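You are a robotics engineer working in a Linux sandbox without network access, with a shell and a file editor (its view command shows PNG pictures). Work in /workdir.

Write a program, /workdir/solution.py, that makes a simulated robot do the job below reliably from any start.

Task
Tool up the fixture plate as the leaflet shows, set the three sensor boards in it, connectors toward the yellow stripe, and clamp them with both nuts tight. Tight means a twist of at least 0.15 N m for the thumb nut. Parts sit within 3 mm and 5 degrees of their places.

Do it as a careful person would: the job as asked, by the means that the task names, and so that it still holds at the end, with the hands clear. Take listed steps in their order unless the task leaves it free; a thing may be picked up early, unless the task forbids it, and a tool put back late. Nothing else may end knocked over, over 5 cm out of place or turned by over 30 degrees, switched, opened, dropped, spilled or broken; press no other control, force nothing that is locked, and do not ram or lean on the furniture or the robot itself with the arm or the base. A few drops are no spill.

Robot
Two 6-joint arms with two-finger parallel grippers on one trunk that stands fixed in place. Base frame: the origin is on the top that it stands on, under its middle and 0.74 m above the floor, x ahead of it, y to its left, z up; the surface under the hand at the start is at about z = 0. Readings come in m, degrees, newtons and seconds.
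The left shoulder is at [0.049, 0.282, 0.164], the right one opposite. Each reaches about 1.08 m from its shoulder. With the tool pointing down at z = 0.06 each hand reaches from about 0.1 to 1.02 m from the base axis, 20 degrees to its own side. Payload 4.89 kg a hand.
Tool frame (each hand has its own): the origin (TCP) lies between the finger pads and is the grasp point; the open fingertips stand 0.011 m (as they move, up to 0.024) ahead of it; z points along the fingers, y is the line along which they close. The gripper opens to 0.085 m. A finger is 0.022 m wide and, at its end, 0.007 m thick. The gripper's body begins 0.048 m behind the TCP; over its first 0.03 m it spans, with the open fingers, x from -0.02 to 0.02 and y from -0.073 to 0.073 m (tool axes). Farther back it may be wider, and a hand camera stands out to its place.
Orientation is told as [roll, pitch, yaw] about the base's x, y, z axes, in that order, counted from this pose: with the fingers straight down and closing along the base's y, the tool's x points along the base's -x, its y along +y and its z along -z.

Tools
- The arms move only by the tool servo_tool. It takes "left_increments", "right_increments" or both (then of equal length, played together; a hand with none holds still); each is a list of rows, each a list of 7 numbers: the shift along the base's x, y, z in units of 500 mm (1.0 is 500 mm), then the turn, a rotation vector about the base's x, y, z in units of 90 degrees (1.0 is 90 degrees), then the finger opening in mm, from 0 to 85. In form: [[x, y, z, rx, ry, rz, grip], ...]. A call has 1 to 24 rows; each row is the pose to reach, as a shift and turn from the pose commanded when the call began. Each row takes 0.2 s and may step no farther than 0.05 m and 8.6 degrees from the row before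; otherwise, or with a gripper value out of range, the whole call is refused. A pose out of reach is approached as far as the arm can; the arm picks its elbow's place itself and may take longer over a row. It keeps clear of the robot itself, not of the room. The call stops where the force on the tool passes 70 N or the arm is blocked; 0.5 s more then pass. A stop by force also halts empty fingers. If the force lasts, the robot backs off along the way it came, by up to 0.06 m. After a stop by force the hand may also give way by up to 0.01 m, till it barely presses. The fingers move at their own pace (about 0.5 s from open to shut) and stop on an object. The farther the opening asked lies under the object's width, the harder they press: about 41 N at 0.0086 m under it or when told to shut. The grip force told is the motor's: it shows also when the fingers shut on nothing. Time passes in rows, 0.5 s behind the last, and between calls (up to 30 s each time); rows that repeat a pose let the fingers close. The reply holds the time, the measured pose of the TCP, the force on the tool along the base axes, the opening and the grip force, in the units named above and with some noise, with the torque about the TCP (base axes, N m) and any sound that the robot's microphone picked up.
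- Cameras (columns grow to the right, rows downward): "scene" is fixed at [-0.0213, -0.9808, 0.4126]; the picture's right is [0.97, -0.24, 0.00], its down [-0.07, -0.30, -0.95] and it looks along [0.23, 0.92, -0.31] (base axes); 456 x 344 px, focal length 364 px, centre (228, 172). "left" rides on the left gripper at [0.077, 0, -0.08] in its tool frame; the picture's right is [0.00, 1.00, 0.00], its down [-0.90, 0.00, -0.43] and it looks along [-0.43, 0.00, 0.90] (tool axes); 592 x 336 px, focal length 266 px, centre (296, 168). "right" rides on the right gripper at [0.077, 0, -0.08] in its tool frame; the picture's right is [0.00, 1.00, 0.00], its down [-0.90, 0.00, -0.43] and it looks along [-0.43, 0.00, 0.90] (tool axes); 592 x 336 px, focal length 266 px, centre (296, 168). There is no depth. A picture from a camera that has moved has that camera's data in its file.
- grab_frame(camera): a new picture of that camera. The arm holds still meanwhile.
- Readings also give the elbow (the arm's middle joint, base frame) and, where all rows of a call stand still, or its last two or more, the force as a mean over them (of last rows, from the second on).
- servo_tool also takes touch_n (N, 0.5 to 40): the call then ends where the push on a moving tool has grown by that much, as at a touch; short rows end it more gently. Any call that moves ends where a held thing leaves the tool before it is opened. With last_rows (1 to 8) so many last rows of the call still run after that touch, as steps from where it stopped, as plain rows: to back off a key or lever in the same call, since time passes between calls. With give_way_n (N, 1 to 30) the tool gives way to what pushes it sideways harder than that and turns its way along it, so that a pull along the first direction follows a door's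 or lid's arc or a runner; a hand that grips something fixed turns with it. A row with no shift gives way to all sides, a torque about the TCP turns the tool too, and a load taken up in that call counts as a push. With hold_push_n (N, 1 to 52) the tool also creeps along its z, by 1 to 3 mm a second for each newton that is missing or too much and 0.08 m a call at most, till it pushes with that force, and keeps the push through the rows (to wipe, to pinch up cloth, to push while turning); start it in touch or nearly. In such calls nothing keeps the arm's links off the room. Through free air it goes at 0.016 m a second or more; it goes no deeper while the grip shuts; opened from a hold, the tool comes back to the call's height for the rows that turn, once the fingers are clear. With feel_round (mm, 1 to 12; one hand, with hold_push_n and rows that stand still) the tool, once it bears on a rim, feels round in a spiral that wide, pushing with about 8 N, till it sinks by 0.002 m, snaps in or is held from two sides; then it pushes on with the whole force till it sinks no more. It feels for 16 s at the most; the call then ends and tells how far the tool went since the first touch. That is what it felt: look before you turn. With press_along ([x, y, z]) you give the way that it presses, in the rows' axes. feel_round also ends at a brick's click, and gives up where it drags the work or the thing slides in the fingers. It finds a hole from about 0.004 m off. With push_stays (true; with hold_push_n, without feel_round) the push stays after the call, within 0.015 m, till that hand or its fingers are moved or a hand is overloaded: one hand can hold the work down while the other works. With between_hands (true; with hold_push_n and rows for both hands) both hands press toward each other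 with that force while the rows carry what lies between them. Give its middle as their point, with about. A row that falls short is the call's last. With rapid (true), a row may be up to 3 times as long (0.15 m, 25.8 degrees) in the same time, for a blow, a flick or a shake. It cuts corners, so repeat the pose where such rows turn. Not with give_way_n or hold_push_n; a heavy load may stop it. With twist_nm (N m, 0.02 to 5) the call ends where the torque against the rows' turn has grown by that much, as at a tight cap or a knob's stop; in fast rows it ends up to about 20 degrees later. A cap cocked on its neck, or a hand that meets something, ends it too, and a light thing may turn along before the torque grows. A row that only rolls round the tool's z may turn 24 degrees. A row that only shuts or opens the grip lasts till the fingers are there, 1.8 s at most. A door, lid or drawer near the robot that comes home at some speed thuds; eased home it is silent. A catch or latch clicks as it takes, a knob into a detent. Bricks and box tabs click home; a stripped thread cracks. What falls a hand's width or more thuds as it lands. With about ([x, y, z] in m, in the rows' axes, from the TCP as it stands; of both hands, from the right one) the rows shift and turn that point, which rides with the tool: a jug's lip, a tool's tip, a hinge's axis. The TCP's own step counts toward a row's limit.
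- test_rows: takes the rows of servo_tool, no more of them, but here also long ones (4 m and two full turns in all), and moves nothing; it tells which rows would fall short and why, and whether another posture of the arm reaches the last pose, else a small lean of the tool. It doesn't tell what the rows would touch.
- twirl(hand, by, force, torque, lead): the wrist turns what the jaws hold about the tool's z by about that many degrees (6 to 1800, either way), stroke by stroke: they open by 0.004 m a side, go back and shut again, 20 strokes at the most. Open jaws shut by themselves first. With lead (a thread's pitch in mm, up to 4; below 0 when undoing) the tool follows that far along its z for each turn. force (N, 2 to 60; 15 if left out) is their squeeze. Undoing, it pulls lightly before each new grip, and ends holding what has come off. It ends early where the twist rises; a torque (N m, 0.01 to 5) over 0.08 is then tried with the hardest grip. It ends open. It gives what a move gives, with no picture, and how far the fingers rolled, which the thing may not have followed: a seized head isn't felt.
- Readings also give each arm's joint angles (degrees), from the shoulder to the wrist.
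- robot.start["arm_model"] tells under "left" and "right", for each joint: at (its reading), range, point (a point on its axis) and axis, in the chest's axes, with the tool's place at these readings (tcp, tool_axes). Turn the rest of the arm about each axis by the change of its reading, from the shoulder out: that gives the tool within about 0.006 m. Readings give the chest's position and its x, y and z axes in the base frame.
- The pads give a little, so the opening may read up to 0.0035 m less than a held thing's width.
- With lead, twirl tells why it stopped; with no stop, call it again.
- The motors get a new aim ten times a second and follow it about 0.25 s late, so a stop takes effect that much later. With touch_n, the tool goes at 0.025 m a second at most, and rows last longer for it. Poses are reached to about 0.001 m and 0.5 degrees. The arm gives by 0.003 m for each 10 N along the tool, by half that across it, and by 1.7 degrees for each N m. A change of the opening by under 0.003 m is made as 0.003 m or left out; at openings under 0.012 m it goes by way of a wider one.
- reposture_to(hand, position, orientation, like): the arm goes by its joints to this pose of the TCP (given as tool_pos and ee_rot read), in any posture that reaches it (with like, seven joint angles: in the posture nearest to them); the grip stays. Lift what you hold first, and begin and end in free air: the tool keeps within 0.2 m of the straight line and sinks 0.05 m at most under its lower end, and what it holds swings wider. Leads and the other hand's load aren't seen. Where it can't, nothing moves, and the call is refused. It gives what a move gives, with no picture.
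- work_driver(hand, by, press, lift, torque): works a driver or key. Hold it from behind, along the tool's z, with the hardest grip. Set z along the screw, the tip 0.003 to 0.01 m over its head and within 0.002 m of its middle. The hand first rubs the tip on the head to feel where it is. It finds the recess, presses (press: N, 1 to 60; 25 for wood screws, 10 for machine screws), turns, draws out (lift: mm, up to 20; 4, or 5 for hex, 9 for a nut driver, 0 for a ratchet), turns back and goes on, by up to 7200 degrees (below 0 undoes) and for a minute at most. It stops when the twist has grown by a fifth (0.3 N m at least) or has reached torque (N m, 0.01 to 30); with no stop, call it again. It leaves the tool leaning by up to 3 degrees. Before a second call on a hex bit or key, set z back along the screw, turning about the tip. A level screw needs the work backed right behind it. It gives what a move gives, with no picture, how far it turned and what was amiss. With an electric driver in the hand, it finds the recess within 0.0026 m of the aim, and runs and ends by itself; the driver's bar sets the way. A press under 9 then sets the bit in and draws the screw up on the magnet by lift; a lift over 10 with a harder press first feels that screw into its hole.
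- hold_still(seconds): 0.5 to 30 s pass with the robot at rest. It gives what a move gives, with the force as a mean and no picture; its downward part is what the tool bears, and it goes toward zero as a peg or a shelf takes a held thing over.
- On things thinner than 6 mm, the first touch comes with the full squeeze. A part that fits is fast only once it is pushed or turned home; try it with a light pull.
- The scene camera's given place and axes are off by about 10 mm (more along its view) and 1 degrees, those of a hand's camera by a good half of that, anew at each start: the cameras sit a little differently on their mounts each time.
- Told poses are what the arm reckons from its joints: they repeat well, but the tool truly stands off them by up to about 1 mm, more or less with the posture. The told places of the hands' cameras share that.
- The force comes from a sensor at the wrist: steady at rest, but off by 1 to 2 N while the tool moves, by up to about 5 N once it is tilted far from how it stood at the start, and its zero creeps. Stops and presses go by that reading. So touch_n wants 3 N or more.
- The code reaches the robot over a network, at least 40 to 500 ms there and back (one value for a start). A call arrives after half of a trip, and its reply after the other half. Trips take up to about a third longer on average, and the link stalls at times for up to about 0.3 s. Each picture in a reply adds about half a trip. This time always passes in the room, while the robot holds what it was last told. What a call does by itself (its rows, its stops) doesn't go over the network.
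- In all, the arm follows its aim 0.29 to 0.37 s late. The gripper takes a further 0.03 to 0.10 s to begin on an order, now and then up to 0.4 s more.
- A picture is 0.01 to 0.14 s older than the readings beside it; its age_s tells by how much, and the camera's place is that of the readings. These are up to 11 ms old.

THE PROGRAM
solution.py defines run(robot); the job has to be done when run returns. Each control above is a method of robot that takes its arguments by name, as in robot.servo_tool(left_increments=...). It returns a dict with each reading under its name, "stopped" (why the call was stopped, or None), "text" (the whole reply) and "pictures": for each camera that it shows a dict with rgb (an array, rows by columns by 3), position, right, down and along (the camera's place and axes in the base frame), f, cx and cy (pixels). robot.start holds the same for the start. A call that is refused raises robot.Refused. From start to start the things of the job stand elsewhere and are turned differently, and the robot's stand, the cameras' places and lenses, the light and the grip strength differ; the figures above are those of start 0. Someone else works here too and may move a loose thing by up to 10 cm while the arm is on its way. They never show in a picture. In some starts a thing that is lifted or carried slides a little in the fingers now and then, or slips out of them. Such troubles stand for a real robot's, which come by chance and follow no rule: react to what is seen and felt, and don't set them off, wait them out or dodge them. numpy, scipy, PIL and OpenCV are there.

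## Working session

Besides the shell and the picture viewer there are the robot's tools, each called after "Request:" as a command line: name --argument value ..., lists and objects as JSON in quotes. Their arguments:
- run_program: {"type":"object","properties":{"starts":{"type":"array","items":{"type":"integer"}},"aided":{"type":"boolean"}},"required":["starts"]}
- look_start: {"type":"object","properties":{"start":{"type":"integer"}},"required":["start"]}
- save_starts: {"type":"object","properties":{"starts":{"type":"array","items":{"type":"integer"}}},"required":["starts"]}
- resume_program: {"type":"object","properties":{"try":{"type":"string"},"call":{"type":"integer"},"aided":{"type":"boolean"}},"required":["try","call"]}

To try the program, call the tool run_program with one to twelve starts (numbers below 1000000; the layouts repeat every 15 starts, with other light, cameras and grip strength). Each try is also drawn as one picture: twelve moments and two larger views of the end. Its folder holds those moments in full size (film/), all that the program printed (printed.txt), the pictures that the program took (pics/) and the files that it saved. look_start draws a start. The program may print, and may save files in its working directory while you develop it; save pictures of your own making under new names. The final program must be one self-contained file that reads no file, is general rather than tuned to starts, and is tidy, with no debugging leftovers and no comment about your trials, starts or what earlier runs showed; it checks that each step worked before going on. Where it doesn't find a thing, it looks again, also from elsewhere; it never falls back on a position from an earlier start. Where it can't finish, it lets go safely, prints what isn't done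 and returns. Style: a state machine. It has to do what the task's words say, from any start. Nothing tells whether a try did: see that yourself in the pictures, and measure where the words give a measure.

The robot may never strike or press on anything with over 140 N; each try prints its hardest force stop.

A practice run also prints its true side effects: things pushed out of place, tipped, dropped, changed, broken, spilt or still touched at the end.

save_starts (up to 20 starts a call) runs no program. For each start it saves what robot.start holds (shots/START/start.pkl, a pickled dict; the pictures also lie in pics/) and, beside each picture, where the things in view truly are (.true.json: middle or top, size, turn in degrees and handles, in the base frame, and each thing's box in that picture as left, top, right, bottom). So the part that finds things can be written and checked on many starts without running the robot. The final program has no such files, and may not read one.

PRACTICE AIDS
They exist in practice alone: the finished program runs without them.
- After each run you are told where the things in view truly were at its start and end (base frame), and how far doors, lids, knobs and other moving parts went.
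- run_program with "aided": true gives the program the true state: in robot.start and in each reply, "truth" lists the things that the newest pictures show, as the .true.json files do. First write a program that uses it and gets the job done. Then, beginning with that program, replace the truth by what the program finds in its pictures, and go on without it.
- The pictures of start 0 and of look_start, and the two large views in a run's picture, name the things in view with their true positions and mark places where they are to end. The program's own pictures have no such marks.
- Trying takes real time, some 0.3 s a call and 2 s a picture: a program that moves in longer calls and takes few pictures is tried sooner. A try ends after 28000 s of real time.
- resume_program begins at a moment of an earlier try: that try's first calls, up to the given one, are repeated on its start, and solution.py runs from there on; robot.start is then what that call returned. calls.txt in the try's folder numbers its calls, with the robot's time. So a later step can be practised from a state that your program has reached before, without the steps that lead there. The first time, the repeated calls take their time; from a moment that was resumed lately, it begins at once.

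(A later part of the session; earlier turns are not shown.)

Request:
run_program --starts '[57,58,59,60,61,62]'

```text
start 57: the program ran to its end; ended at 1583 s after 633 calls; force stops 0; side effects: none; picture: runs/045_start57/film.png
truly, at the start (base frame, m): support pin middle [0.384, -0.154, 0.012], turned -98.0 degrees; stop block middle [0.444, 0.207, 0.011], turned -133.0 degrees; sensor board middle [0.298, 0.381, 0.006], turned 99.0 degrees; support pin middle [0.298, -0.574, 0.012], turned 168.0 degrees; stop block middle [0.411, -0.004, 0.011], turned -71.0 degrees; stop block middle [0.346, 0.128, 0.011], turned 147.0 degrees; support pin middle [0.31, -0.393, 0.012], turned -54.0 degrees; stop block middle [0.352, 0.231, 0.011], turned 49.0 degrees; stop block middle [0.439, 0.102, 0.011], turned -37.0 degrees; sensor board middle [0.427, 0.354, 0.006], turned -9.0 degrees; hold-down bar middle [0.092, -0.287, 0.008], turned 163.0 degrees; spacer sleeve middle [0.431, -0.395, 0.01], turned -160.0 degrees; spacer sleeve middle [0.286, -0.471, 0.01], turned -94.0 degrees; thumb nut middle [0.303, -0.304, 0.01], turned 47.0 degrees; thumb nut middle [0.393, -0.231, 0.01], turned -161.0 degrees; leaflet middle [0.591, -0.059, 0.133], turned -90.0 degrees
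truly, at the end (base frame, m): stop block middle [0.208, -0.172, 0.053], turned -90.0 degrees; stop block middle [0.302, -0.172, 0.053], turned 90.0 degrees; sensor board middle [0.255, -0.008, 0.062], turned -90.0 degrees; stop block middle [0.208, -0.09, 0.053], turned -90.0 degrees; stop block middle [0.302, -0.09, 0.053], turned 90.0 degrees; sensor board middle [0.254, -0.172, 0.062], turned -90.0 degrees; stop block middle [0.302, -0.008, 0.053], turned 90.0 degrees; stop block middle [0.208, -0.008, 0.053], turned -90.0 degrees; sensor board middle [0.254, -0.089, 0.062], turned -90.0 degrees; hold-down bar middle [0.255, -0.09, 0.066], turned -90.0 degrees; thumb nut middle [0.255, -0.227, 0.083], turned 13.0 degrees; thumb nut middle [0.255, 0.047, 0.083], turned 180.0 degrees
A pin is in its seat.
A pin is in its seat.
A pin is in its seat.
A block is in its seat.
A block is in its seat.
A block is in its seat.
A block is in its seat.
A block is in its seat.
A block is in its seat.
A board is in its seat.
A board is in its seat.
A board is in its seat.
A sleeve is in its seat.
A sleeve is set down to be taken again.
A sleeve is in its seat.
A bar is set down to be taken again.
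A bar is in its seat.
A nut is in its seat.
A nut is in its seat.
The job is done.

start 58: the program ran to its end; ended at 1531 s after 546 calls; force stops 0; side effects: none; picture: runs/045_start58/film.png
truly, at the start (base frame, m): support pin middle [0.416, -0.517, 0.012], turned -122.0 degrees; stop block middle [0.426, -0.088, 0.011], turned 38.0 degrees; stop block middle [0.367, 0.359, 0.011], turned -119.0 degrees; sensor board middle [0.398, 0.172, 0.006], turned 123.0 degrees; support pin middle [0.422, -0.23, 0.012], turned -40.0 degrees; stop block middle [0.434, 0.052, 0.011], turned 90.0 degrees; stop block middle [0.462, 0.281, 0.011], turned 105.0 degrees; stop block middle [0.109, 0.224, 0.011], turned 103.0 degrees; stop block middle [0.416, 0.452, 0.011], turned 124.0 degrees; hold-down bar middle [0.362, -0.324, 0.008], turned 2.0 degrees; spacer sleeve middle [0.382, -0.442, 0.01], turned 124.0 degrees; spacer sleeve middle [0.349, -0.484, 0.01], turned 148.0 degrees; thumb nut middle [0.496, -0.178, 0.01], turned -78.0 degrees; thumb nut middle [0.314, -0.387, 0.01], turned -140.0 degrees; leaflet middle [0.64, -0.035, 0.133], turned -90.0 degrees; black antistatic tote middle [0.61, 0.34, 0.028], turned -90.0 degrees
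truly, at the end (base frame, m): stop block middle [0.258, -0.172, 0.053], turned -90.0 degrees; stop block middle [0.258, -0.008, 0.053], turned -90.0 degrees; sensor board middle [0.306, -0.008, 0.062], turned -90.0 degrees; stop block middle [0.352, -0.09, 0.053], turned 90.0 degrees; stop block middle [0.352, -0.008, 0.053], turned 90.0 degrees; sensor board middle [0.305, -0.172, 0.062], turned -90.0 degrees; stop block middle [0.352, -0.172, 0.053], turned 90.0 degrees; stop block middle [0.258, -0.09, 0.053], turned -90.0 degrees; sensor board middle [0.306, -0.09, 0.062], turned -90.0 degrees; hold-down bar middle [0.305, -0.091, 0.066], turned -90.0 degrees; thumb nut middle [0.305, -0.227, 0.083], turned -111.0 degrees; thumb nut middle [0.305, 0.047, 0.083], turned -146.0 degrees
A pin is in its seat.
A pin was not gripped.
A pin is in its seat.
A pin is set down to be taken again.
A pin is in its seat.
A block is in its seat.
A block is in its seat.
A block is in its seat.
A block is in its seat.
A block is in its seat.
A block is in its seat.
A board is in its seat.
A board is in its seat.
A board is in its seat.
A sleeve is in its seat.
A sleeve is in its seat.
A bar is in its seat.
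A nut is in its seat.
A nut is in its seat.
The job is done.

start 59: the program ran to its end; ended at 1464 s after 550 calls; force stops 0; side effects: none; picture: runs/045_start59/film.png
truly, at the start (base frame, m): support pin middle [0.458, -0.058, 0.012], turned -95.0 degrees; stop block middle [0.48, -0.198, 0.011], turned -80.0 degrees; stop block middle [0.459, 0.009, 0.011], turned 58.0 degrees; support pin middle [0.316, -0.389, 0.012], turned -31.0 degrees; stop block middle [0.367, 0.223, 0.011], turned 143.0 degrees; stop block middle [0.459, 0.153, 0.011], turned 117.0 degrees; sensor board middle [0.441, 0.075, 0.006], turned -143.0 degrees; support pin middle [0.363, -0.421, 0.012], turned -125.0 degrees; stop block middle [0.484, 0.262, 0.011], turned -133.0 degrees; stop block middle [0.345, 0.381, 0.011], turned -8.0 degrees; sensor board middle [0.316, 0.313, 0.006], turned -82.0 degrees; hold-down bar middle [0.343, -0.325, 0.008], turned 7.0 degrees; spacer sleeve middle [0.082, -0.541, 0.01], turned 25.0 degrees; spacer sleeve middle [0.428, -0.402, 0.01], turned -118.0 degrees; thumb nut middle [0.361, -0.47, 0.01], turned 64.0 degrees; thumb nut middle [0.177, -0.392, 0.01], turned -142.0 degrees
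truly, at the end (base frame, m): stop block middle [0.258, -0.222, 0.053], turned -90.0 degrees; stop block middle [0.352, -0.222, 0.053], turned 90.0 degrees; sensor board middle [0.305, -0.14, 0.062], turned -90.0 degrees; stop block middle [0.352, -0.058, 0.053], turned 90.0 degrees; stop block middle [0.352, -0.14, 0.053], turned 90.0 degrees; sensor board middle [0.305, -0.059, 0.062], turned -90.0 degrees; stop block middle [0.258, -0.14, 0.053], turned -90.0 degrees; stop block middle [0.258, -0.058, 0.053], turned -90.0 degrees; sensor board middle [0.305, -0.222, 0.062], turned -90.0 degrees; hold-down bar middle [0.305, -0.14, 0.066], turned 90.0 degrees; thumb nut middle [0.305, -0.277, 0.083], turned 87.0 degrees; thumb nut middle [0.305, -0.003, 0.083], turned -137.0 degrees
A pin is in its seat.
A pin is in its seat.
A pin is in its seat.
A block is in its seat.
A block is in its seat.
A block is in its seat.
A block is in its seat.
A block is in its seat.
A block is in its seat.
A board is in its seat.
A board is in its seat.
A board is in its seat.
A sleeve is in its seat.
A sleeve is set down to be taken again.
A sleeve is in its seat.
A bar is set down to be taken again.
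A bar is in its seat.
A nut does not show under the hand.
A nut is in its seat.
A nut is set down to be taken again.
A nut is in its seat.
The job is done.

start 60: the program ran to its end; ended at 1954 s after 715 calls; force stops 0; side effects: none; picture: runs/045_start60/film.png
truly, at the start (base frame, m): stop block middle [0.116, 0.295, 0.011], turned -84.0 degrees; stop block middle [0.369, 0.203, 0.011], turned 153.0 degrees; support pin middle [0.37, -0.32, 0.012], turned 98.0 degrees; stop block middle [0.54, 0.203, 0.011], turned 36.0 degrees; stop block middle [0.452, 0.247, 0.011], turned 107.0 degrees; support pin middle [0.441, -0.493, 0.012], turned 16.0 degrees; stop block middle [0.356, 0.31, 0.011], turned 25.0 degrees; stop block middle [0.46, 0.388, 0.011], turned -97.0 degrees; sensor board middle [0.479, 0.054, 0.006], turned -29.0 degrees; hold-down bar middle [0.369, -0.235, 0.008], turned 3.0 degrees; spacer sleeve middle [0.431, -0.393, 0.01], turned 115.0 degrees; spacer sleeve middle [0.45, -0.156, 0.01], turned 66.0 degrees; thumb nut middle [0.347, -0.382, 0.01], turned -109.0 degrees; thumb nut middle [0.408, -0.064, 0.01], turned 159.0 degrees; leaflet middle [0.639, -0.078, 0.133], turned -89.0 degrees; black antistatic tote middle [0.61, 0.39, 0.028], turned -90.0 degrees
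truly, at the end (base frame, m): stop block middle [0.258, -0.122, 0.053], turned -90.0 degrees; stop block middle [0.352, -0.122, 0.053], turned 90.0 degrees; sensor board middle [0.305, -0.041, 0.062], turned -90.0 degrees; stop block middle [0.258, 0.042, 0.053], turned -90.0 degrees; stop block middle [0.352, -0.04, 0.053], turned 90.0 degrees; sensor board middle [0.305, 0.042, 0.062], turned -90.0 degrees; stop block middle [0.352, 0.042, 0.053], turned 90.0 degrees; stop block middle [0.258, -0.04, 0.053], turned -90.0 degrees; sensor board middle [0.305, -0.122, 0.062], turned -90.0 degrees; hold-down bar middle [0.305, -0.04, 0.066], turned -90.0 degrees; thumb nut middle [0.305, -0.177, 0.083], turned -144.0 degrees; thumb nut middle [0.305, 0.097, 0.083], turned 138.0 degrees
A pin is in its seat.
A pin was not gripped.
A pin is set down to be taken again.
A pin is set down to be taken again.
A pin is in its seat.
A pin is set down to be taken again.
A pin is in its seat.
A block is in its seat.
A block is in its seat.
A block is in its seat.
A block is in its seat.
A block is in its seat.
A block is in its seat.
A board is in its seat.
A board was not gripped.
A board is set down to be taken again.
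A board is in its seat.
A board is set down to be taken again.
A board is in its seat.
A sleeve is in its seat.
A sleeve is in its seat.
A bar is in its seat.
A nut is in its seat.
A nut is set down to be taken again.
A nut is in its seat.
The job is done.

start 61: the program ran to its end; ended at 1637 s after 602 calls; force stops 0; side effects: none; picture: runs/045_start61/film.png
truly, at the start (base frame, m): support pin middle [0.579, -0.353, 0.012], turned -86.0 degrees; stop block middle [0.432, -0.171, 0.011], turned 107.0 degrees; stop block middle [0.356, 0.186, 0.011], turned -53.0 degrees; support pin middle [0.232, -0.575, 0.012], turned 166.0 degrees; stop block middle [0.375, 0.393, 0.011], turned 65.0 degrees; stop block middle [0.481, -0.023, 0.011], turned 141.0 degrees; sensor board middle [0.467, 0.338, 0.006], turned -114.0 degrees; support pin middle [0.399, -0.345, 0.012], turned 19.0 degrees; stop block middle [0.449, 0.257, 0.011], turned 174.0 degrees; stop block middle [0.371, 0.269, 0.011], turned -113.0 degrees; sensor board middle [0.212, 0.094, 0.024], turned -117.0 degrees; hold-down bar middle [0.448, -0.398, 0.008], turned -180.0 degrees; spacer sleeve middle [0.162, -0.611, 0.01], turned -138.0 degrees; spacer sleeve middle [0.197, -0.37, 0.01], turned -110.0 degrees; thumb nut middle [0.164, -0.215, 0.01], turned 15.0 degrees; thumb nut middle [0.43, -0.537, 0.01], turned -112.0 degrees
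truly, at the end (base frame, m): stop block middle [0.352, -0.222, 0.053], turned 90.0 degrees; stop block middle [0.258, -0.058, 0.053], turned -90.0 degrees; sensor board middle [0.305, -0.222, 0.062], turned -90.0 degrees; stop block middle [0.258, -0.222, 0.053], turned -90.0 degrees; stop block middle [0.352, -0.14, 0.053], turned 90.0 degrees; sensor board middle [0.305, -0.14, 0.062], turned -90.0 degrees; stop block middle [0.352, -0.058, 0.053], turned 90.0 degrees; stop block middle [0.258, -0.14, 0.053], turned -90.0 degrees; sensor board middle [0.305, -0.058, 0.062], turned -90.0 degrees; hold-down bar middle [0.305, -0.14, 0.066], turned -90.0 degrees; spacer sleeve middle [0.305, -0.277, 0.052], turned -95.0 degrees; thumb nut middle [0.305, -0.003, 0.083], turned 12.0 degrees; thumb nut middle [0.305, -0.277, 0.083], turned -97.0 degrees
A pin is in its seat.
A pin is set down to be taken again.
A pin is in its seat.
A pin is set down to be taken again.
A pin is in its seat.
A block does not show under the hand.
A block is in its seat.
A block is in its seat.
A block is in its seat.
A block is in its seat.
A block is in its seat.
A block is in its seat.
A board is in its seat.
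A board is in its seat.
A board is in its seat.
A sleeve is in its seat.
A sleeve is set down to be taken again.
A sleeve is in its seat.
A bar is in its seat.
A nut is in its seat.
A nut is in its seat.
The job is done.

start 62: the program ran to its end; ended at 1656 s after 558 calls; force stops 0; side effects: none; picture: runs/045_start62/film.png
truly, at the start (base frame, m): stop block middle [0.302, 0.049, 0.011], turned -19.0 degrees; stop block middle [0.416, 0.04, 0.011], turned -72.0 degrees; sensor board middle [0.335, 0.354, 0.006], turned 125.0 degrees; stop block middle [0.271, 0.151, 0.011], turned 147.0 degrees; stop block middle [0.399, 0.225, 0.011], turned 168.0 degrees; sensor board middle [0.105, 0.278, 0.006], turned -41.0 degrees; support pin middle [0.22, -0.33, 0.012], turned 83.0 degrees; stop block middle [0.457, 0.349, 0.011], turned 99.0 degrees; stop block middle [0.484, 0.255, 0.011], turned 172.0 degrees; sensor board middle [0.453, 0.112, 0.006], turned -93.0 degrees; hold-down bar middle [0.455, -0.162, 0.008], turned -79.0 degrees; spacer sleeve middle [0.153, -0.376, 0.01], turned 24.0 degrees; spacer sleeve middle [0.176, -0.23, 0.01], turned -71.0 degrees; thumb nut middle [0.332, -0.538, 0.01], turned 162.0 degrees; thumb nut middle [0.319, -0.413, 0.01], turned -82.0 degrees; black antistatic tote middle [0.61, 0.29, 0.028], turned -90.0 degrees
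truly, at the end (base frame, m): stop block middle [0.258, -0.058, 0.053], turned -90.0 degrees; stop block middle [0.258, -0.222, 0.053], turned -90.0 degrees; sensor board middle [0.305, -0.058, 0.062], turned -91.0 degrees; stop block middle [0.352, -0.222, 0.053], turned 90.0 degrees; stop block middle [0.352, -0.14, 0.053], turned 90.0 degrees; sensor board middle [0.305, -0.141, 0.062], turned -90.0 degrees; stop block middle [0.352, -0.058, 0.053], turned 90.0 degrees; stop block middle [0.258, -0.14, 0.053], turned -90.0 degrees; sensor board middle [0.305, -0.222, 0.062], turned -90.0 degrees; hold-down bar middle [0.305, -0.14, 0.066], turned -90.0 degrees; spacer sleeve middle [0.305, -0.277, 0.052], turned -62.0 degrees; thumb nut middle [0.305, -0.003, 0.083], turned -141.0 degrees; thumb nut middle [0.305, -0.277, 0.083], turned -120.0 degrees
A pin is in its seat.
A pin is in its seat.
A pin is in its seat.
A block is in its seat.
A block is in its seat.
A block is in its seat.
A block is in its seat.
A block is in its seat.
A block is in its seat.
A board is in its seat.
A board is in its seat.
A board is set down to be taken again.
A board is in its seat.
A sleeve does not show under the hand.
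A sleeve is in its seat.
A sleeve is set down to be taken again.
A sleeve is in its seat.
A bar is in its seat.
A nut is in its seat.
A nut is in its seat.
The job is done.
```

```bash
cd /workdir && cp solution.py data/final_v5.py && cat dev/last.py && python3 dev/last.py 045; ls runs/045_start57 runs/045_start57/film | head -40
```

```text
"""last.py RUN: the last picture each try of a run took -> pics/last.png"""
import sys,glob,cv2,numpy as np
ims=[]
for d in sorted(glob.glob('/workdir/runs/%s_*'%sys.argv[1])):
    f=sorted(glob.glob(d+'/pics/*.png'),key=lambda p:int(p.split('/')[-1].split('_')[0]))[-1]
    im=cv2.resize(cv2.imread(f),None,fx=0.7,fy=0.7,interpolation=cv2.INTER_AREA); cv2.putText(im,d.split('start')[-1],(5,20),0,0.7,(0,255,255),2); ims.append(im)
ims+=[0*ims[0]]*(-len(ims)%3)
cv2.imwrite('/workdir/pics/last.png',np.vstack([np.hstack(ims[k:k+3]) for k in range(0,len(ims),3)]))
runs/045_start57:
calls.txt
film
film.png
pics
printed.txt
solution.py

runs/045_start57/film:
00_0s.png
01_43s.png
02_98s.png
03_148s.png
04_210s.png
05_342s.png
06_474s.png
07_726s.png
08_856s.png
09_1021s.png
10_1363s.png
11_1583s.png
```

View /workdir/pics/last.png

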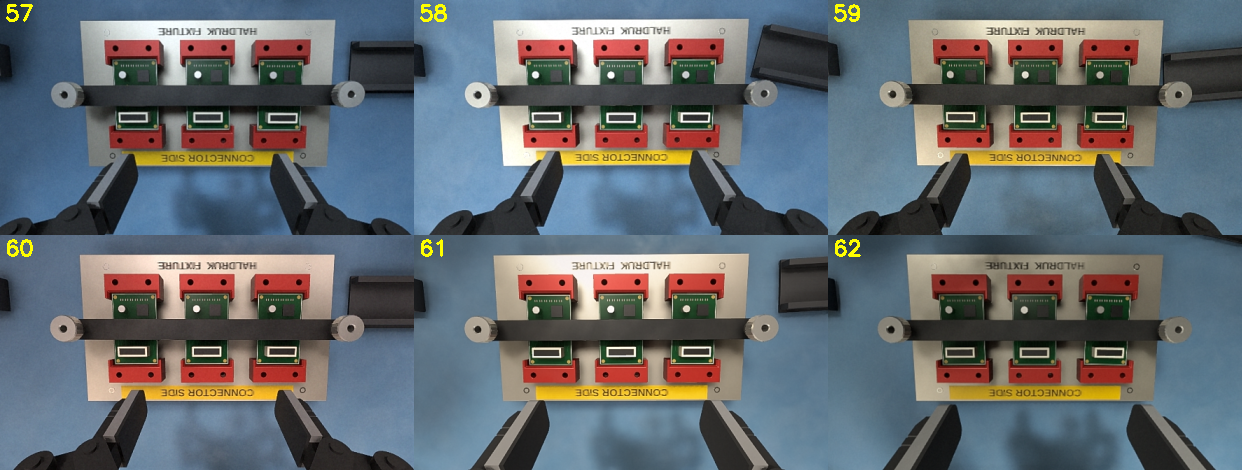

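View /workdir/runs/045_start60/film.png

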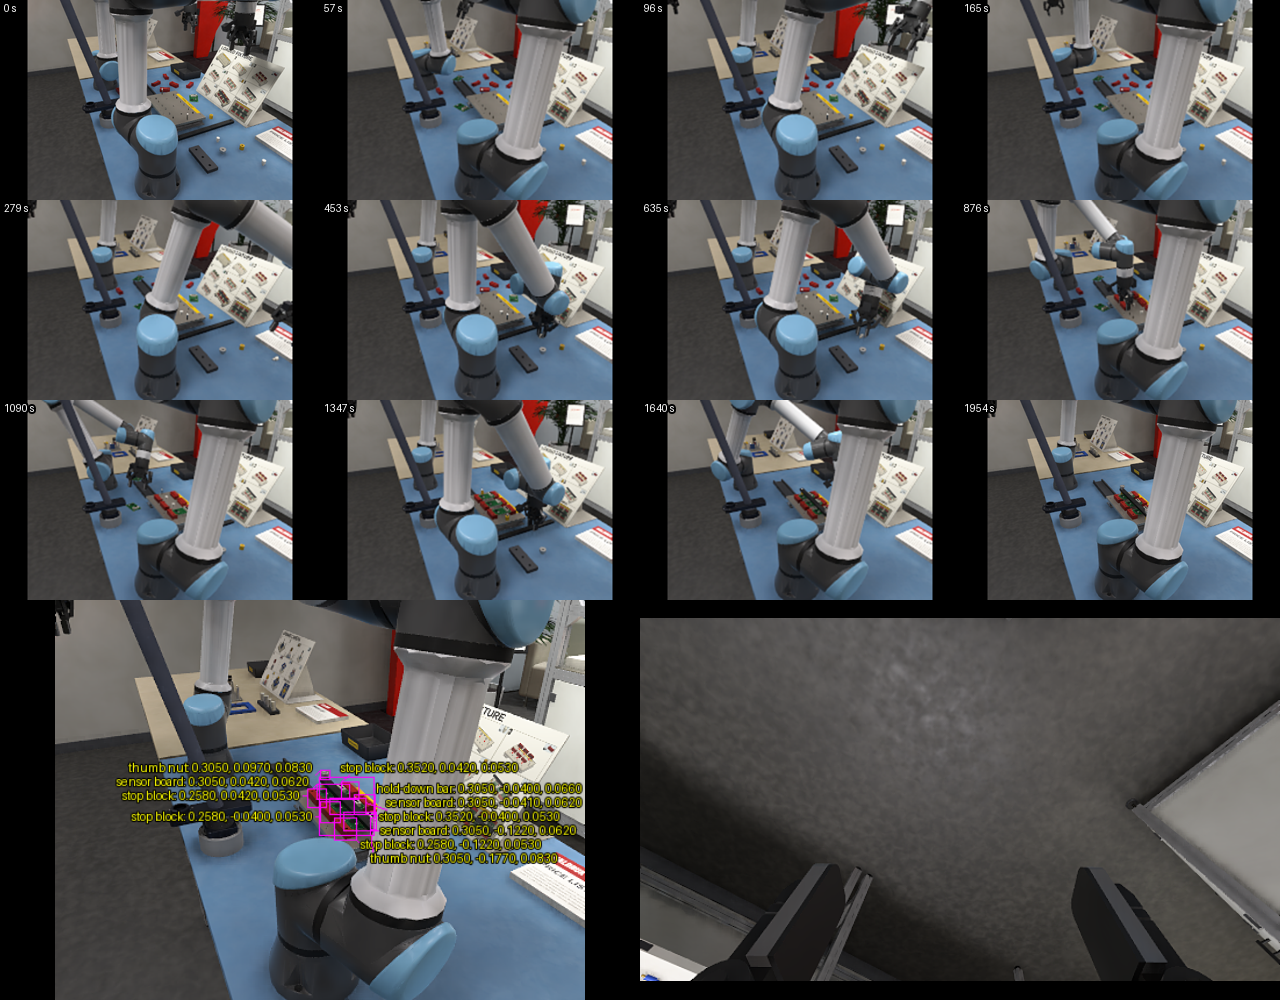

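```bash
cd /workdir && head -5 runs/045_start58/calls.txt; tail -12 runs/045_start58/calls.txt | cut -c1-200; for s in 57 58 59 60 61 62; do echo $s; grep -i -E "stop|left the|thud|refus" runs/045_start$s/calls.txt | cut -c1-160 | head -8; done; ls runs/045_start58/pics | wc -l
```

```text
1 4.9 s servo_tool
2 8.7 s servo_tool
3 13.5 s servo_tool
4 16.5 s servo_tool
5 16.6 s grab_frame
535 1494.1 s servo_tool
536 1506.0 s twirl
537 1507.4 s servo_tool
538 1508.6 s servo_tool
539 1509.5 s servo_tool
540 1510.7 s servo_tool
541 1512.3 s servo_tool
542 1513.9 s servo_tool
543 1518.8 s servo_tool
544 1523.8 s servo_tool
545 1528.6 s servo_tool
546 1530.9 s servo_tool
57
58
59
60
61
62
232
```

Request:
run_program --starts '[63,64,65,67,68,69]'

```text
start 63: the program ran to its end; ended at 2279 s after 800 calls; force stops 0; side effects: none; picture: runs/046_start63/film.png
truly, at the start (base frame, m): support pin middle [0.315, -0.449, 0.012], turned -123.0 degrees; stop block middle [0.405, 0.122, 0.011], turned -24.0 degrees; sensor board middle [0.295, 0.113, 0.006], turned -3.0 degrees; support pin middle [0.363, -0.503, 0.012], turned 1.0 degrees; stop block middle [0.362, 0.257, 0.011], turned -83.0 degrees; support pin middle [0.274, -0.32, 0.012], turned 27.0 degrees; stop block middle [0.283, 0.41, 0.011], turned -8.0 degrees; stop block middle [0.452, 0.391, 0.011], turned 98.0 degrees; sensor board middle [0.402, 0.07, 0.006], turned 75.0 degrees; hold-down bar middle [0.388, -0.153, 0.008], turned -101.0 degrees; spacer sleeve middle [0.445, -0.34, 0.01], turned -65.0 degrees; thumb nut middle [0.204, -0.307, 0.01], turned -171.0 degrees; thumb nut middle [0.233, -0.594, 0.01], turned -49.0 degrees; leaflet middle [0.579, -0.03, 0.133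], turned -91.0 degrees; black antistatic tote middle [0.56, 0.34, 0.028], turned -90.0 degrees; price list book middle [0.56, -0.51, 0.008], turned -84.0 degrees
truly, at the end (base frame, m): stop block middle [0.208, -0.172, 0.053], turned -90.0 degrees; stop block middle [0.302, -0.008, 0.053], turned 90.0 degrees; sensor board middle [0.254, -0.172, 0.062], turned -90.0 degrees; stop block middle [0.302, -0.09, 0.053], turned 90.0 degrees; stop block middle [0.208, -0.09, 0.053], turned -90.0 degrees; sensor board middle [0.255, -0.089, 0.062], turned -90.0 degrees; stop block middle [0.208, -0.008, 0.053], turned -90.0 degrees; stop block middle [0.302, -0.172, 0.053], turned 90.0 degrees; sensor board middle [0.255, -0.008, 0.062], turned -90.0 degrees; hold-down bar middle [0.255, -0.09, 0.066], turned 90.0 degrees; thumb nut middle [0.255, -0.227, 0.083], turned 174.0 degrees; thumb nut middle [0.255, 0.047, 0.083], turned 73.0 degrees
A pin is in its seat.
A pin is in its seat.
A pin was not gripped.
A pin is set down to be taken again.
A pin is in its seat.
A block is in its seat.
A block is in its seat.
A block slipped out of the fingers.
A block is in its seat.
A block is in its seat.
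The right hand did not get to a block.
A block is set down to be taken again.
A block is in its seat.
A block was not handed over.
A block is set down to be taken again.
A block slipped out of the fingers.
A block is in its seat.
A board is in its seat.
A board is in its seat.
A board is in its seat.
A sleeve is in its seat.
A sleeve is in its seat.
A bar is in its seat.
A nut is in its seat.
A nut is set down to be taken again.
A nut is in its seat.
The job is done.

start 64: the program ran to its end; ended at 1587 s after 651 calls; force stops 0; side effects: none; picture: runs/046_start64/film.png
truly, at the start (base frame, m): stop block middle [0.389, 0.212, 0.011], turned 162.0 degrees; sensor board middle [0.243, 0.263, 0.02], turned -104.0 degrees; support pin middle [0.381, -0.485, 0.012], turned -127.0 degrees; stop block middle [0.195, 0.219, 0.011], turned 117.0 degrees; stop block middle [0.167, 0.077, 0.011], turned -140.0 degrees; sensor board middle [0.183, 0.135, 0.009], turned -108.0 degrees; stop block middle [0.416, 0.332, 0.011], turned -9.0 degrees; stop block middle [0.16, 0.301, 0.011], turned 63.0 degrees; sensor board middle [0.487, 0.082, 0.006], turned -17.0 degrees; hold-down bar middle [0.252, -0.331, 0.008], turned 2.0 degrees; spacer sleeve middle [0.376, -0.412, 0.01], turned -31.0 degrees; spacer sleeve middle [0.318, -0.421, 0.01], turned 91.0 degrees; thumb nut middle [0.432, -0.283, 0.01], turned -176.0 degrees; thumb nut middle [0.444, -0.418, 0.01], turned 133.0 degrees; black antistatic tote middle [0.61, 0.29, 0.028], turned -90.0 degrees; leaflet middle [0.634, -0.14, 0.133], turned -90.0 degrees
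truly, at the end (base frame, m): stop block middle [0.352, -0.058, 0.053], turned 90.0 degrees; stop block middle [0.352, -0.222, 0.053], turned 90.0 degrees; sensor board middle [0.306, -0.222, 0.062], turned -90.0 degrees; stop block middle [0.352, -0.14, 0.053], turned 90.0 degrees; stop block middle [0.258, -0.058, 0.053], turned -90.0 degrees; sensor board middle [0.305, -0.058, 0.062], turned -90.0 degrees; stop block middle [0.258, -0.14, 0.053], turned -90.0 degrees; stop block middle [0.258, -0.222, 0.053], turned -90.0 degrees; sensor board middle [0.305, -0.14, 0.062], turned -90.0 degrees; hold-down bar middle [0.305, -0.141, 0.066], turned 90.0 degrees; spacer sleeve middle [0.305, -0.278, 0.052], turned 91.0 degrees; thumb nut middle [0.305, -0.277, 0.083], turned 135.0 degrees; thumb nut middle [0.305, -0.003, 0.083], turned 161.0 degrees
A pin is in its seat.
A pin is in its seat.
A pin is in its seat.
A block is in its seat.
A block is in its seat.
A block is in its seat.
A block is in its seat.
A block is in its seat.
A block is in its seat.
A board is in its seat.
A board is in its seat.
A board is in its seat.
A sleeve is in its seat.
A sleeve is in its seat.
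A bar was not gripped.
A bar is set down to be taken again.
A bar is in its seat.
A nut is in its seat.
A nut is in its seat.
The job is done.

start 65: the program ran to its end; ended at 1716 s after 655 calls; force stops 0; side effects: none; picture: runs/046_start65/film.png
truly, at the start (base frame, m): support pin middle [0.495, -0.463, 0.012], turned -11.0 degrees; stop block middle [0.456, 0.164, 0.011], turned 1.0 degrees; support pin middle [0.449, -0.442, 0.012], turned 38.0 degrees; stop block middle [0.447, -0.055, 0.011], turned -103.0 degrees; stop block middle [0.353, 0.194, 0.011], turned 158.0 degrees; sensor board middle [0.435, 0.062, 0.006], turned 48.0 degrees; support pin middle [0.351, -0.595, 0.012], turned 141.0 degrees; stop block middle [0.489, 0.275, 0.011], turned -29.0 degrees; stop block middle [0.383, 0.271, 0.011], turned 83.0 degrees; hold-down bar middle [0.349, -0.361, 0.008], turned -12.0 degrees; thumb nut middle [0.353, -0.518, 0.01], turned 142.0 degrees; leaflet middle [0.625, -0.129, 0.133], turned -91.0 degrees; board rest middle [0.264, 0.191, 0.009], turned -90.0 degrees; black antistatic tote middle [0.61, 0.29, 0.028], turned -90.0 degrees; price list book middle [0.61, -0.56, 0.008], turned -84.0 degrees
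truly, at the end (base frame, m): stop block middle [0.258, -0.222, 0.053], turned -90.0 degrees; stop block middle [0.258, -0.058, 0.053], turned -90.0 degrees; sensor board middle [0.305, -0.14, 0.062], turned -90.0 degrees; stop block middle [0.258, -0.14, 0.053], turned -90.0 degrees; stop block middle [0.352, -0.222, 0.053], turned 90.0 degrees; sensor board middle [0.306, -0.222, 0.062], turned -90.0 degrees; hold-down bar middle [0.305, -0.14, 0.066], turned 90.0 degrees; spacer sleeve middle [0.306, -0.277, 0.052], turned 147.0 degrees
A pin is in its seat.
A pin is in its seat.
A pin is in its seat.
A block is in its seat.
A block is in its seat.
A block is in its seat.
A block is in its seat.
A block is in its seat.
A block is in its seat.
A board is in its seat.
A board is in its seat.
A board is in its seat.
A sleeve is in its seat.
A sleeve does not show under the hand.
A sleeve is set down to be taken again.
A sleeve is in its seat.
A bar is in its seat.
A nut is in its seat.
A nut is in its seat.
The job is done.

start 67: the program ran to its end; ended at 1456 s after 512 calls; force stops 0; side effects: none; picture: runs/046_start67/film.png
truly, at the start (base frame, m): stop block middle [0.45, 0.063, 0.011], turned 124.0 degrees; stop block middle [0.138, 0.201, 0.011], turned 78.0 degrees; sensor board middle [0.239, 0.261, 0.023], turned 33.0 degrees; stop block middle [0.35, 0.159, 0.011], turned -131.0 degrees; stop block middle [0.435, 0.274, 0.011], turned -2.0 degrees; sensor board middle [0.356, 0.339, 0.006], turned 91.0 degrees; support pin middle [0.241, -0.499, 0.012], turned -116.0 degrees; stop block middle [0.416, 0.404, 0.011], turned -45.0 degrees; stop block middle [0.458, 0.202, 0.011], turned 117.0 degrees; sensor board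 middle [0.166, 0.041, 0.006], turned 29.0 degrees; hold-down bar middle [0.404, -0.265, 0.008], turned 2.0 degrees; spacer sleeve middle [0.355, -0.462, 0.01], turned 96.0 degrees; spacer sleeve middle [0.324, -0.325, 0.01], turned -9.0 degrees; thumb nut middle [0.398, -0.394, 0.01], turned 90.0 degrees; thumb nut middle [0.493, -0.34, 0.01], turned 115.0 degrees; black antistatic tote middle [0.61, 0.39, 0.028], turned -90.0 degrees
truly, at the end (base frame, m): stop block middle [0.352, -0.122, 0.053], turned 90.0 degrees; stop block middle [0.258, -0.122, 0.053], turned -90.0 degrees; sensor board middle [0.305, 0.042, 0.062], turned -90.0 degrees; stop block middle [0.258, 0.042, 0.053], turned -90.0 degrees; stop block middle [0.258, -0.04, 0.053], turned -90.0 degrees; sensor board middle [0.306, -0.122, 0.062], turned -90.0 degrees; stop block middle [0.352, 0.042, 0.053], turned 90.0 degrees; stop block middle [0.352, -0.04, 0.053], turned 90.0 degrees; sensor board middle [0.304, -0.04, 0.062], turned -90.0 degrees; hold-down bar middle [0.305, -0.039, 0.066], turned 90.0 degrees; spacer sleeve middle [0.305, -0.177, 0.052], turned -9.0 degrees; thumb nut middle [0.305, -0.177, 0.083], turned 105.0 degrees; thumb nut middle [0.305, 0.097, 0.083], turned 156.0 degrees
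A pin is in its seat.
A pin is in its seat.
A pin is set down to be taken again.
A pin is in its seat.
A block is in its seat.
A block is in its seat.
A block is in its seat.
A block is in its seat.
A block is in its seat.
A block is in its seat.
A board is in its seat.
A board is in its seat.
A board is in its seat.
A sleeve is in its seat.
A sleeve is in its seat.
A bar is in its seat.
A nut is in its seat.
A nut is in its seat.
The job is done.

start 68: the program ran to its end; ended at 1997 s after 687 calls; force stops 0; side effects: none; picture: runs/046_start68/film.png
truly, at the start (base frame, m): support pin middle [0.246, -0.597, 0.012], turned -25.0 degrees; stop block middle [0.374, 0.16, 0.011], turned -147.0 degrees; stop block middle [0.499, -0.059, 0.011], turned -84.0 degrees; sensor board middle [0.369, 0.371, 0.006], turned -130.0 degrees; support pin middle [0.413, -0.145, 0.012], turned -33.0 degrees; stop block middle [0.134, 0.123, 0.011], turned -77.0 degrees; stop block middle [0.403, 0.275, 0.011], turned -97.0 degrees; sensor board middle [0.175, 0.015, 0.006], turned 168.0 degrees; support pin middle [0.285, -0.389, 0.012], turned 168.0 degrees; stop block middle [0.351, 0.244, 0.011], turned 105.0 degrees; stop block middle [0.438, -0.037, 0.011], turned -72.0 degrees; sensor board middle [0.498, 0.069, 0.006], turned 180.0 degrees; hold-down bar middle [0.467, -0.263, 0.008], turned 83.0 degrees; spacer sleeve middle [0.117, -0.224, 0.01], turned 107.0 degrees; spacer sleeve middle [0.403, -0.502, 0.01], turned -97.0 degrees; thumb nut middle [0.402, -0.354, 0.01], turned 153.0 degrees
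truly, at the end (base frame, m): stop block middle [0.352, -0.222, 0.053], turned 90.0 degrees; stop block middle [0.352, -0.14, 0.053], turned 90.0 degrees; sensor board middle [0.305, -0.058, 0.062], turned -90.0 degrees; stop block middle [0.258, -0.058, 0.053], turned -90.0 degrees; stop block middle [0.258, -0.222, 0.053], turned -90.0 degrees; sensor board middle [0.305, -0.14, 0.062], turned -90.0 degrees; stop block middle [0.352, -0.058, 0.053], turned 90.0 degrees; stop block middle [0.258, -0.14, 0.053], turned -90.0 degrees; sensor board middle [0.304, -0.222, 0.062], turned -90.0 degrees; hold-down bar middle [0.305, -0.141, 0.066], turned 90.0 degrees; thumb nut middle [0.305, -0.277, 0.083], turned 132.0 degrees; thumb nut middle [0.305, -0.003, 0.083], turned -62.0 degrees
A pin is in its seat.
A pin is in its seat.
A pin is set down to be taken again.
A pin is in its seat.
A block slipped out of the fingers.
A block is in its seat.
A block is in its seat.
A block is in its seat.
A block is in its seat.
A block slipped out of the fingers.
A block is in its seat.
A block is in its seat.
A board is in its seat.
A board is set down to be taken again.
A board is in its seat.
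A board is set down to be taken again.
A board is in its seat.
A sleeve is in its seat.
A sleeve is in its seat.
A bar is in its seat.
A nut is in its seat.
A nut was not gripped.
A nut is in its seat.
The job is done.

start 69: the program ran to its end; ended at 1322 s after 499 calls; force stops 0; side effects: none; picture: runs/046_start69/film.png
truly, at the start (base frame, m): support pin middle [0.393, -0.193, 0.012], turned -169.0 degrees; stop block middle [0.383, 0.625, 0.011], turned 50.0 degrees; stop block middle [0.462, 0.242, 0.011], turned -141.0 degrees; sensor board middle [0.31, 0.405, 0.025], turned 128.0 degrees; support pin middle [0.334, -0.143, 0.012], turned -83.0 degrees; stop block middle [0.415, 0.481, 0.011], turned -179.0 degrees; support pin middle [0.377, -0.141, 0.012], turned -104.0 degrees; stop block middle [0.55, 0.411, 0.011], turned 118.0 degrees; stop block middle [0.443, 0.527, 0.011], turned 174.0 degrees; sensor board middle [0.44, 0.373, 0.006], turned 9.0 degrees; hold-down bar middle [0.457, 0.009, 0.008], turned 83.0 degrees; spacer sleeve middle [0.163, -0.091, 0.01], turned -1.0 degrees; spacer sleeve middle [0.261, -0.057, 0.01], turned 118.0 degrees; thumb nut middle [0.087, -0.21, 0.01], turned 104.0 degrees; thumb nut middle [0.328, -0.063, 0.01], turned -178.0 degrees; black antistatic tote middle [0.61, 0.59, 0.028], turned -90.0 degrees
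truly, at the end (base frame, m): stop block middle [0.258, 0.078, 0.053], turned -90.0 degrees; stop block middle [0.352, 0.078, 0.053], turned 90.0 degrees; sensor board middle [0.306, 0.16, 0.062], turned -90.0 degrees; stop block middle [0.352, 0.242, 0.053], turned 90.0 degrees; stop block middle [0.258, 0.242, 0.053], turned -90.0 degrees; sensor board middle [0.305, 0.078, 0.062], turned -90.0 degrees; stop block middle [0.352, 0.16, 0.053], turned 90.0 degrees; stop block middle [0.258, 0.16, 0.053], turned -90.0 degrees; sensor board middle [0.305, 0.241, 0.062], turned -90.0 degrees; hold-down bar middle [0.305, 0.16, 0.066], turned 90.0 degrees; thumb nut middle [0.305, 0.297, 0.083], turned 142.0 degrees; thumb nut middle [0.305, 0.023, 0.083], turned 162.0 degrees
A pin is in its seat.
A pin is in its seat.
A pin is in its seat.
A block is in its seat.
A block is in its seat.
A block is in its seat.
A block is in its seat.
A block is in its seat.
A block is in its seat.
A board is in its seat.
A board is in its seat.
A board is set down to be taken again.
A board is in its seat.
A sleeve is in its seat.
A sleeve is in its seat.
A bar is in its seat.
A nut is in its seat.
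A nut is in its seat.
The job is done.
```

```bash
cd /workdir && python3 dev/last.py 046; tail -14 runs/046_start65/calls.txt; ls runs/046_start65/film
```

```text
642 1686.4 s servo_tool
643 1687.5 s servo_tool
644 1688.7 s servo_tool
645 1689.8 s servo_tool
646 1690.9 s servo_tool
647 1692.1 s servo_tool
648 1693.2 s servo_tool
649 1694.6 s servo_tool
650 1696.3 s servo_tool
651 1698.1 s servo_tool
652 1703.1 s servo_tool
653 1708.0 s servo_tool
654 1713.0 s servo_tool
655 1715.7 s servo_tool
00_0s.png
01_45s.png
02_103s.png
03_152s.png
04_253s.png
05_353s.png
06_547s.png
07_761s.png
08_940s.png
09_1138s.png
10_1489s.png
11_1716s.png
```

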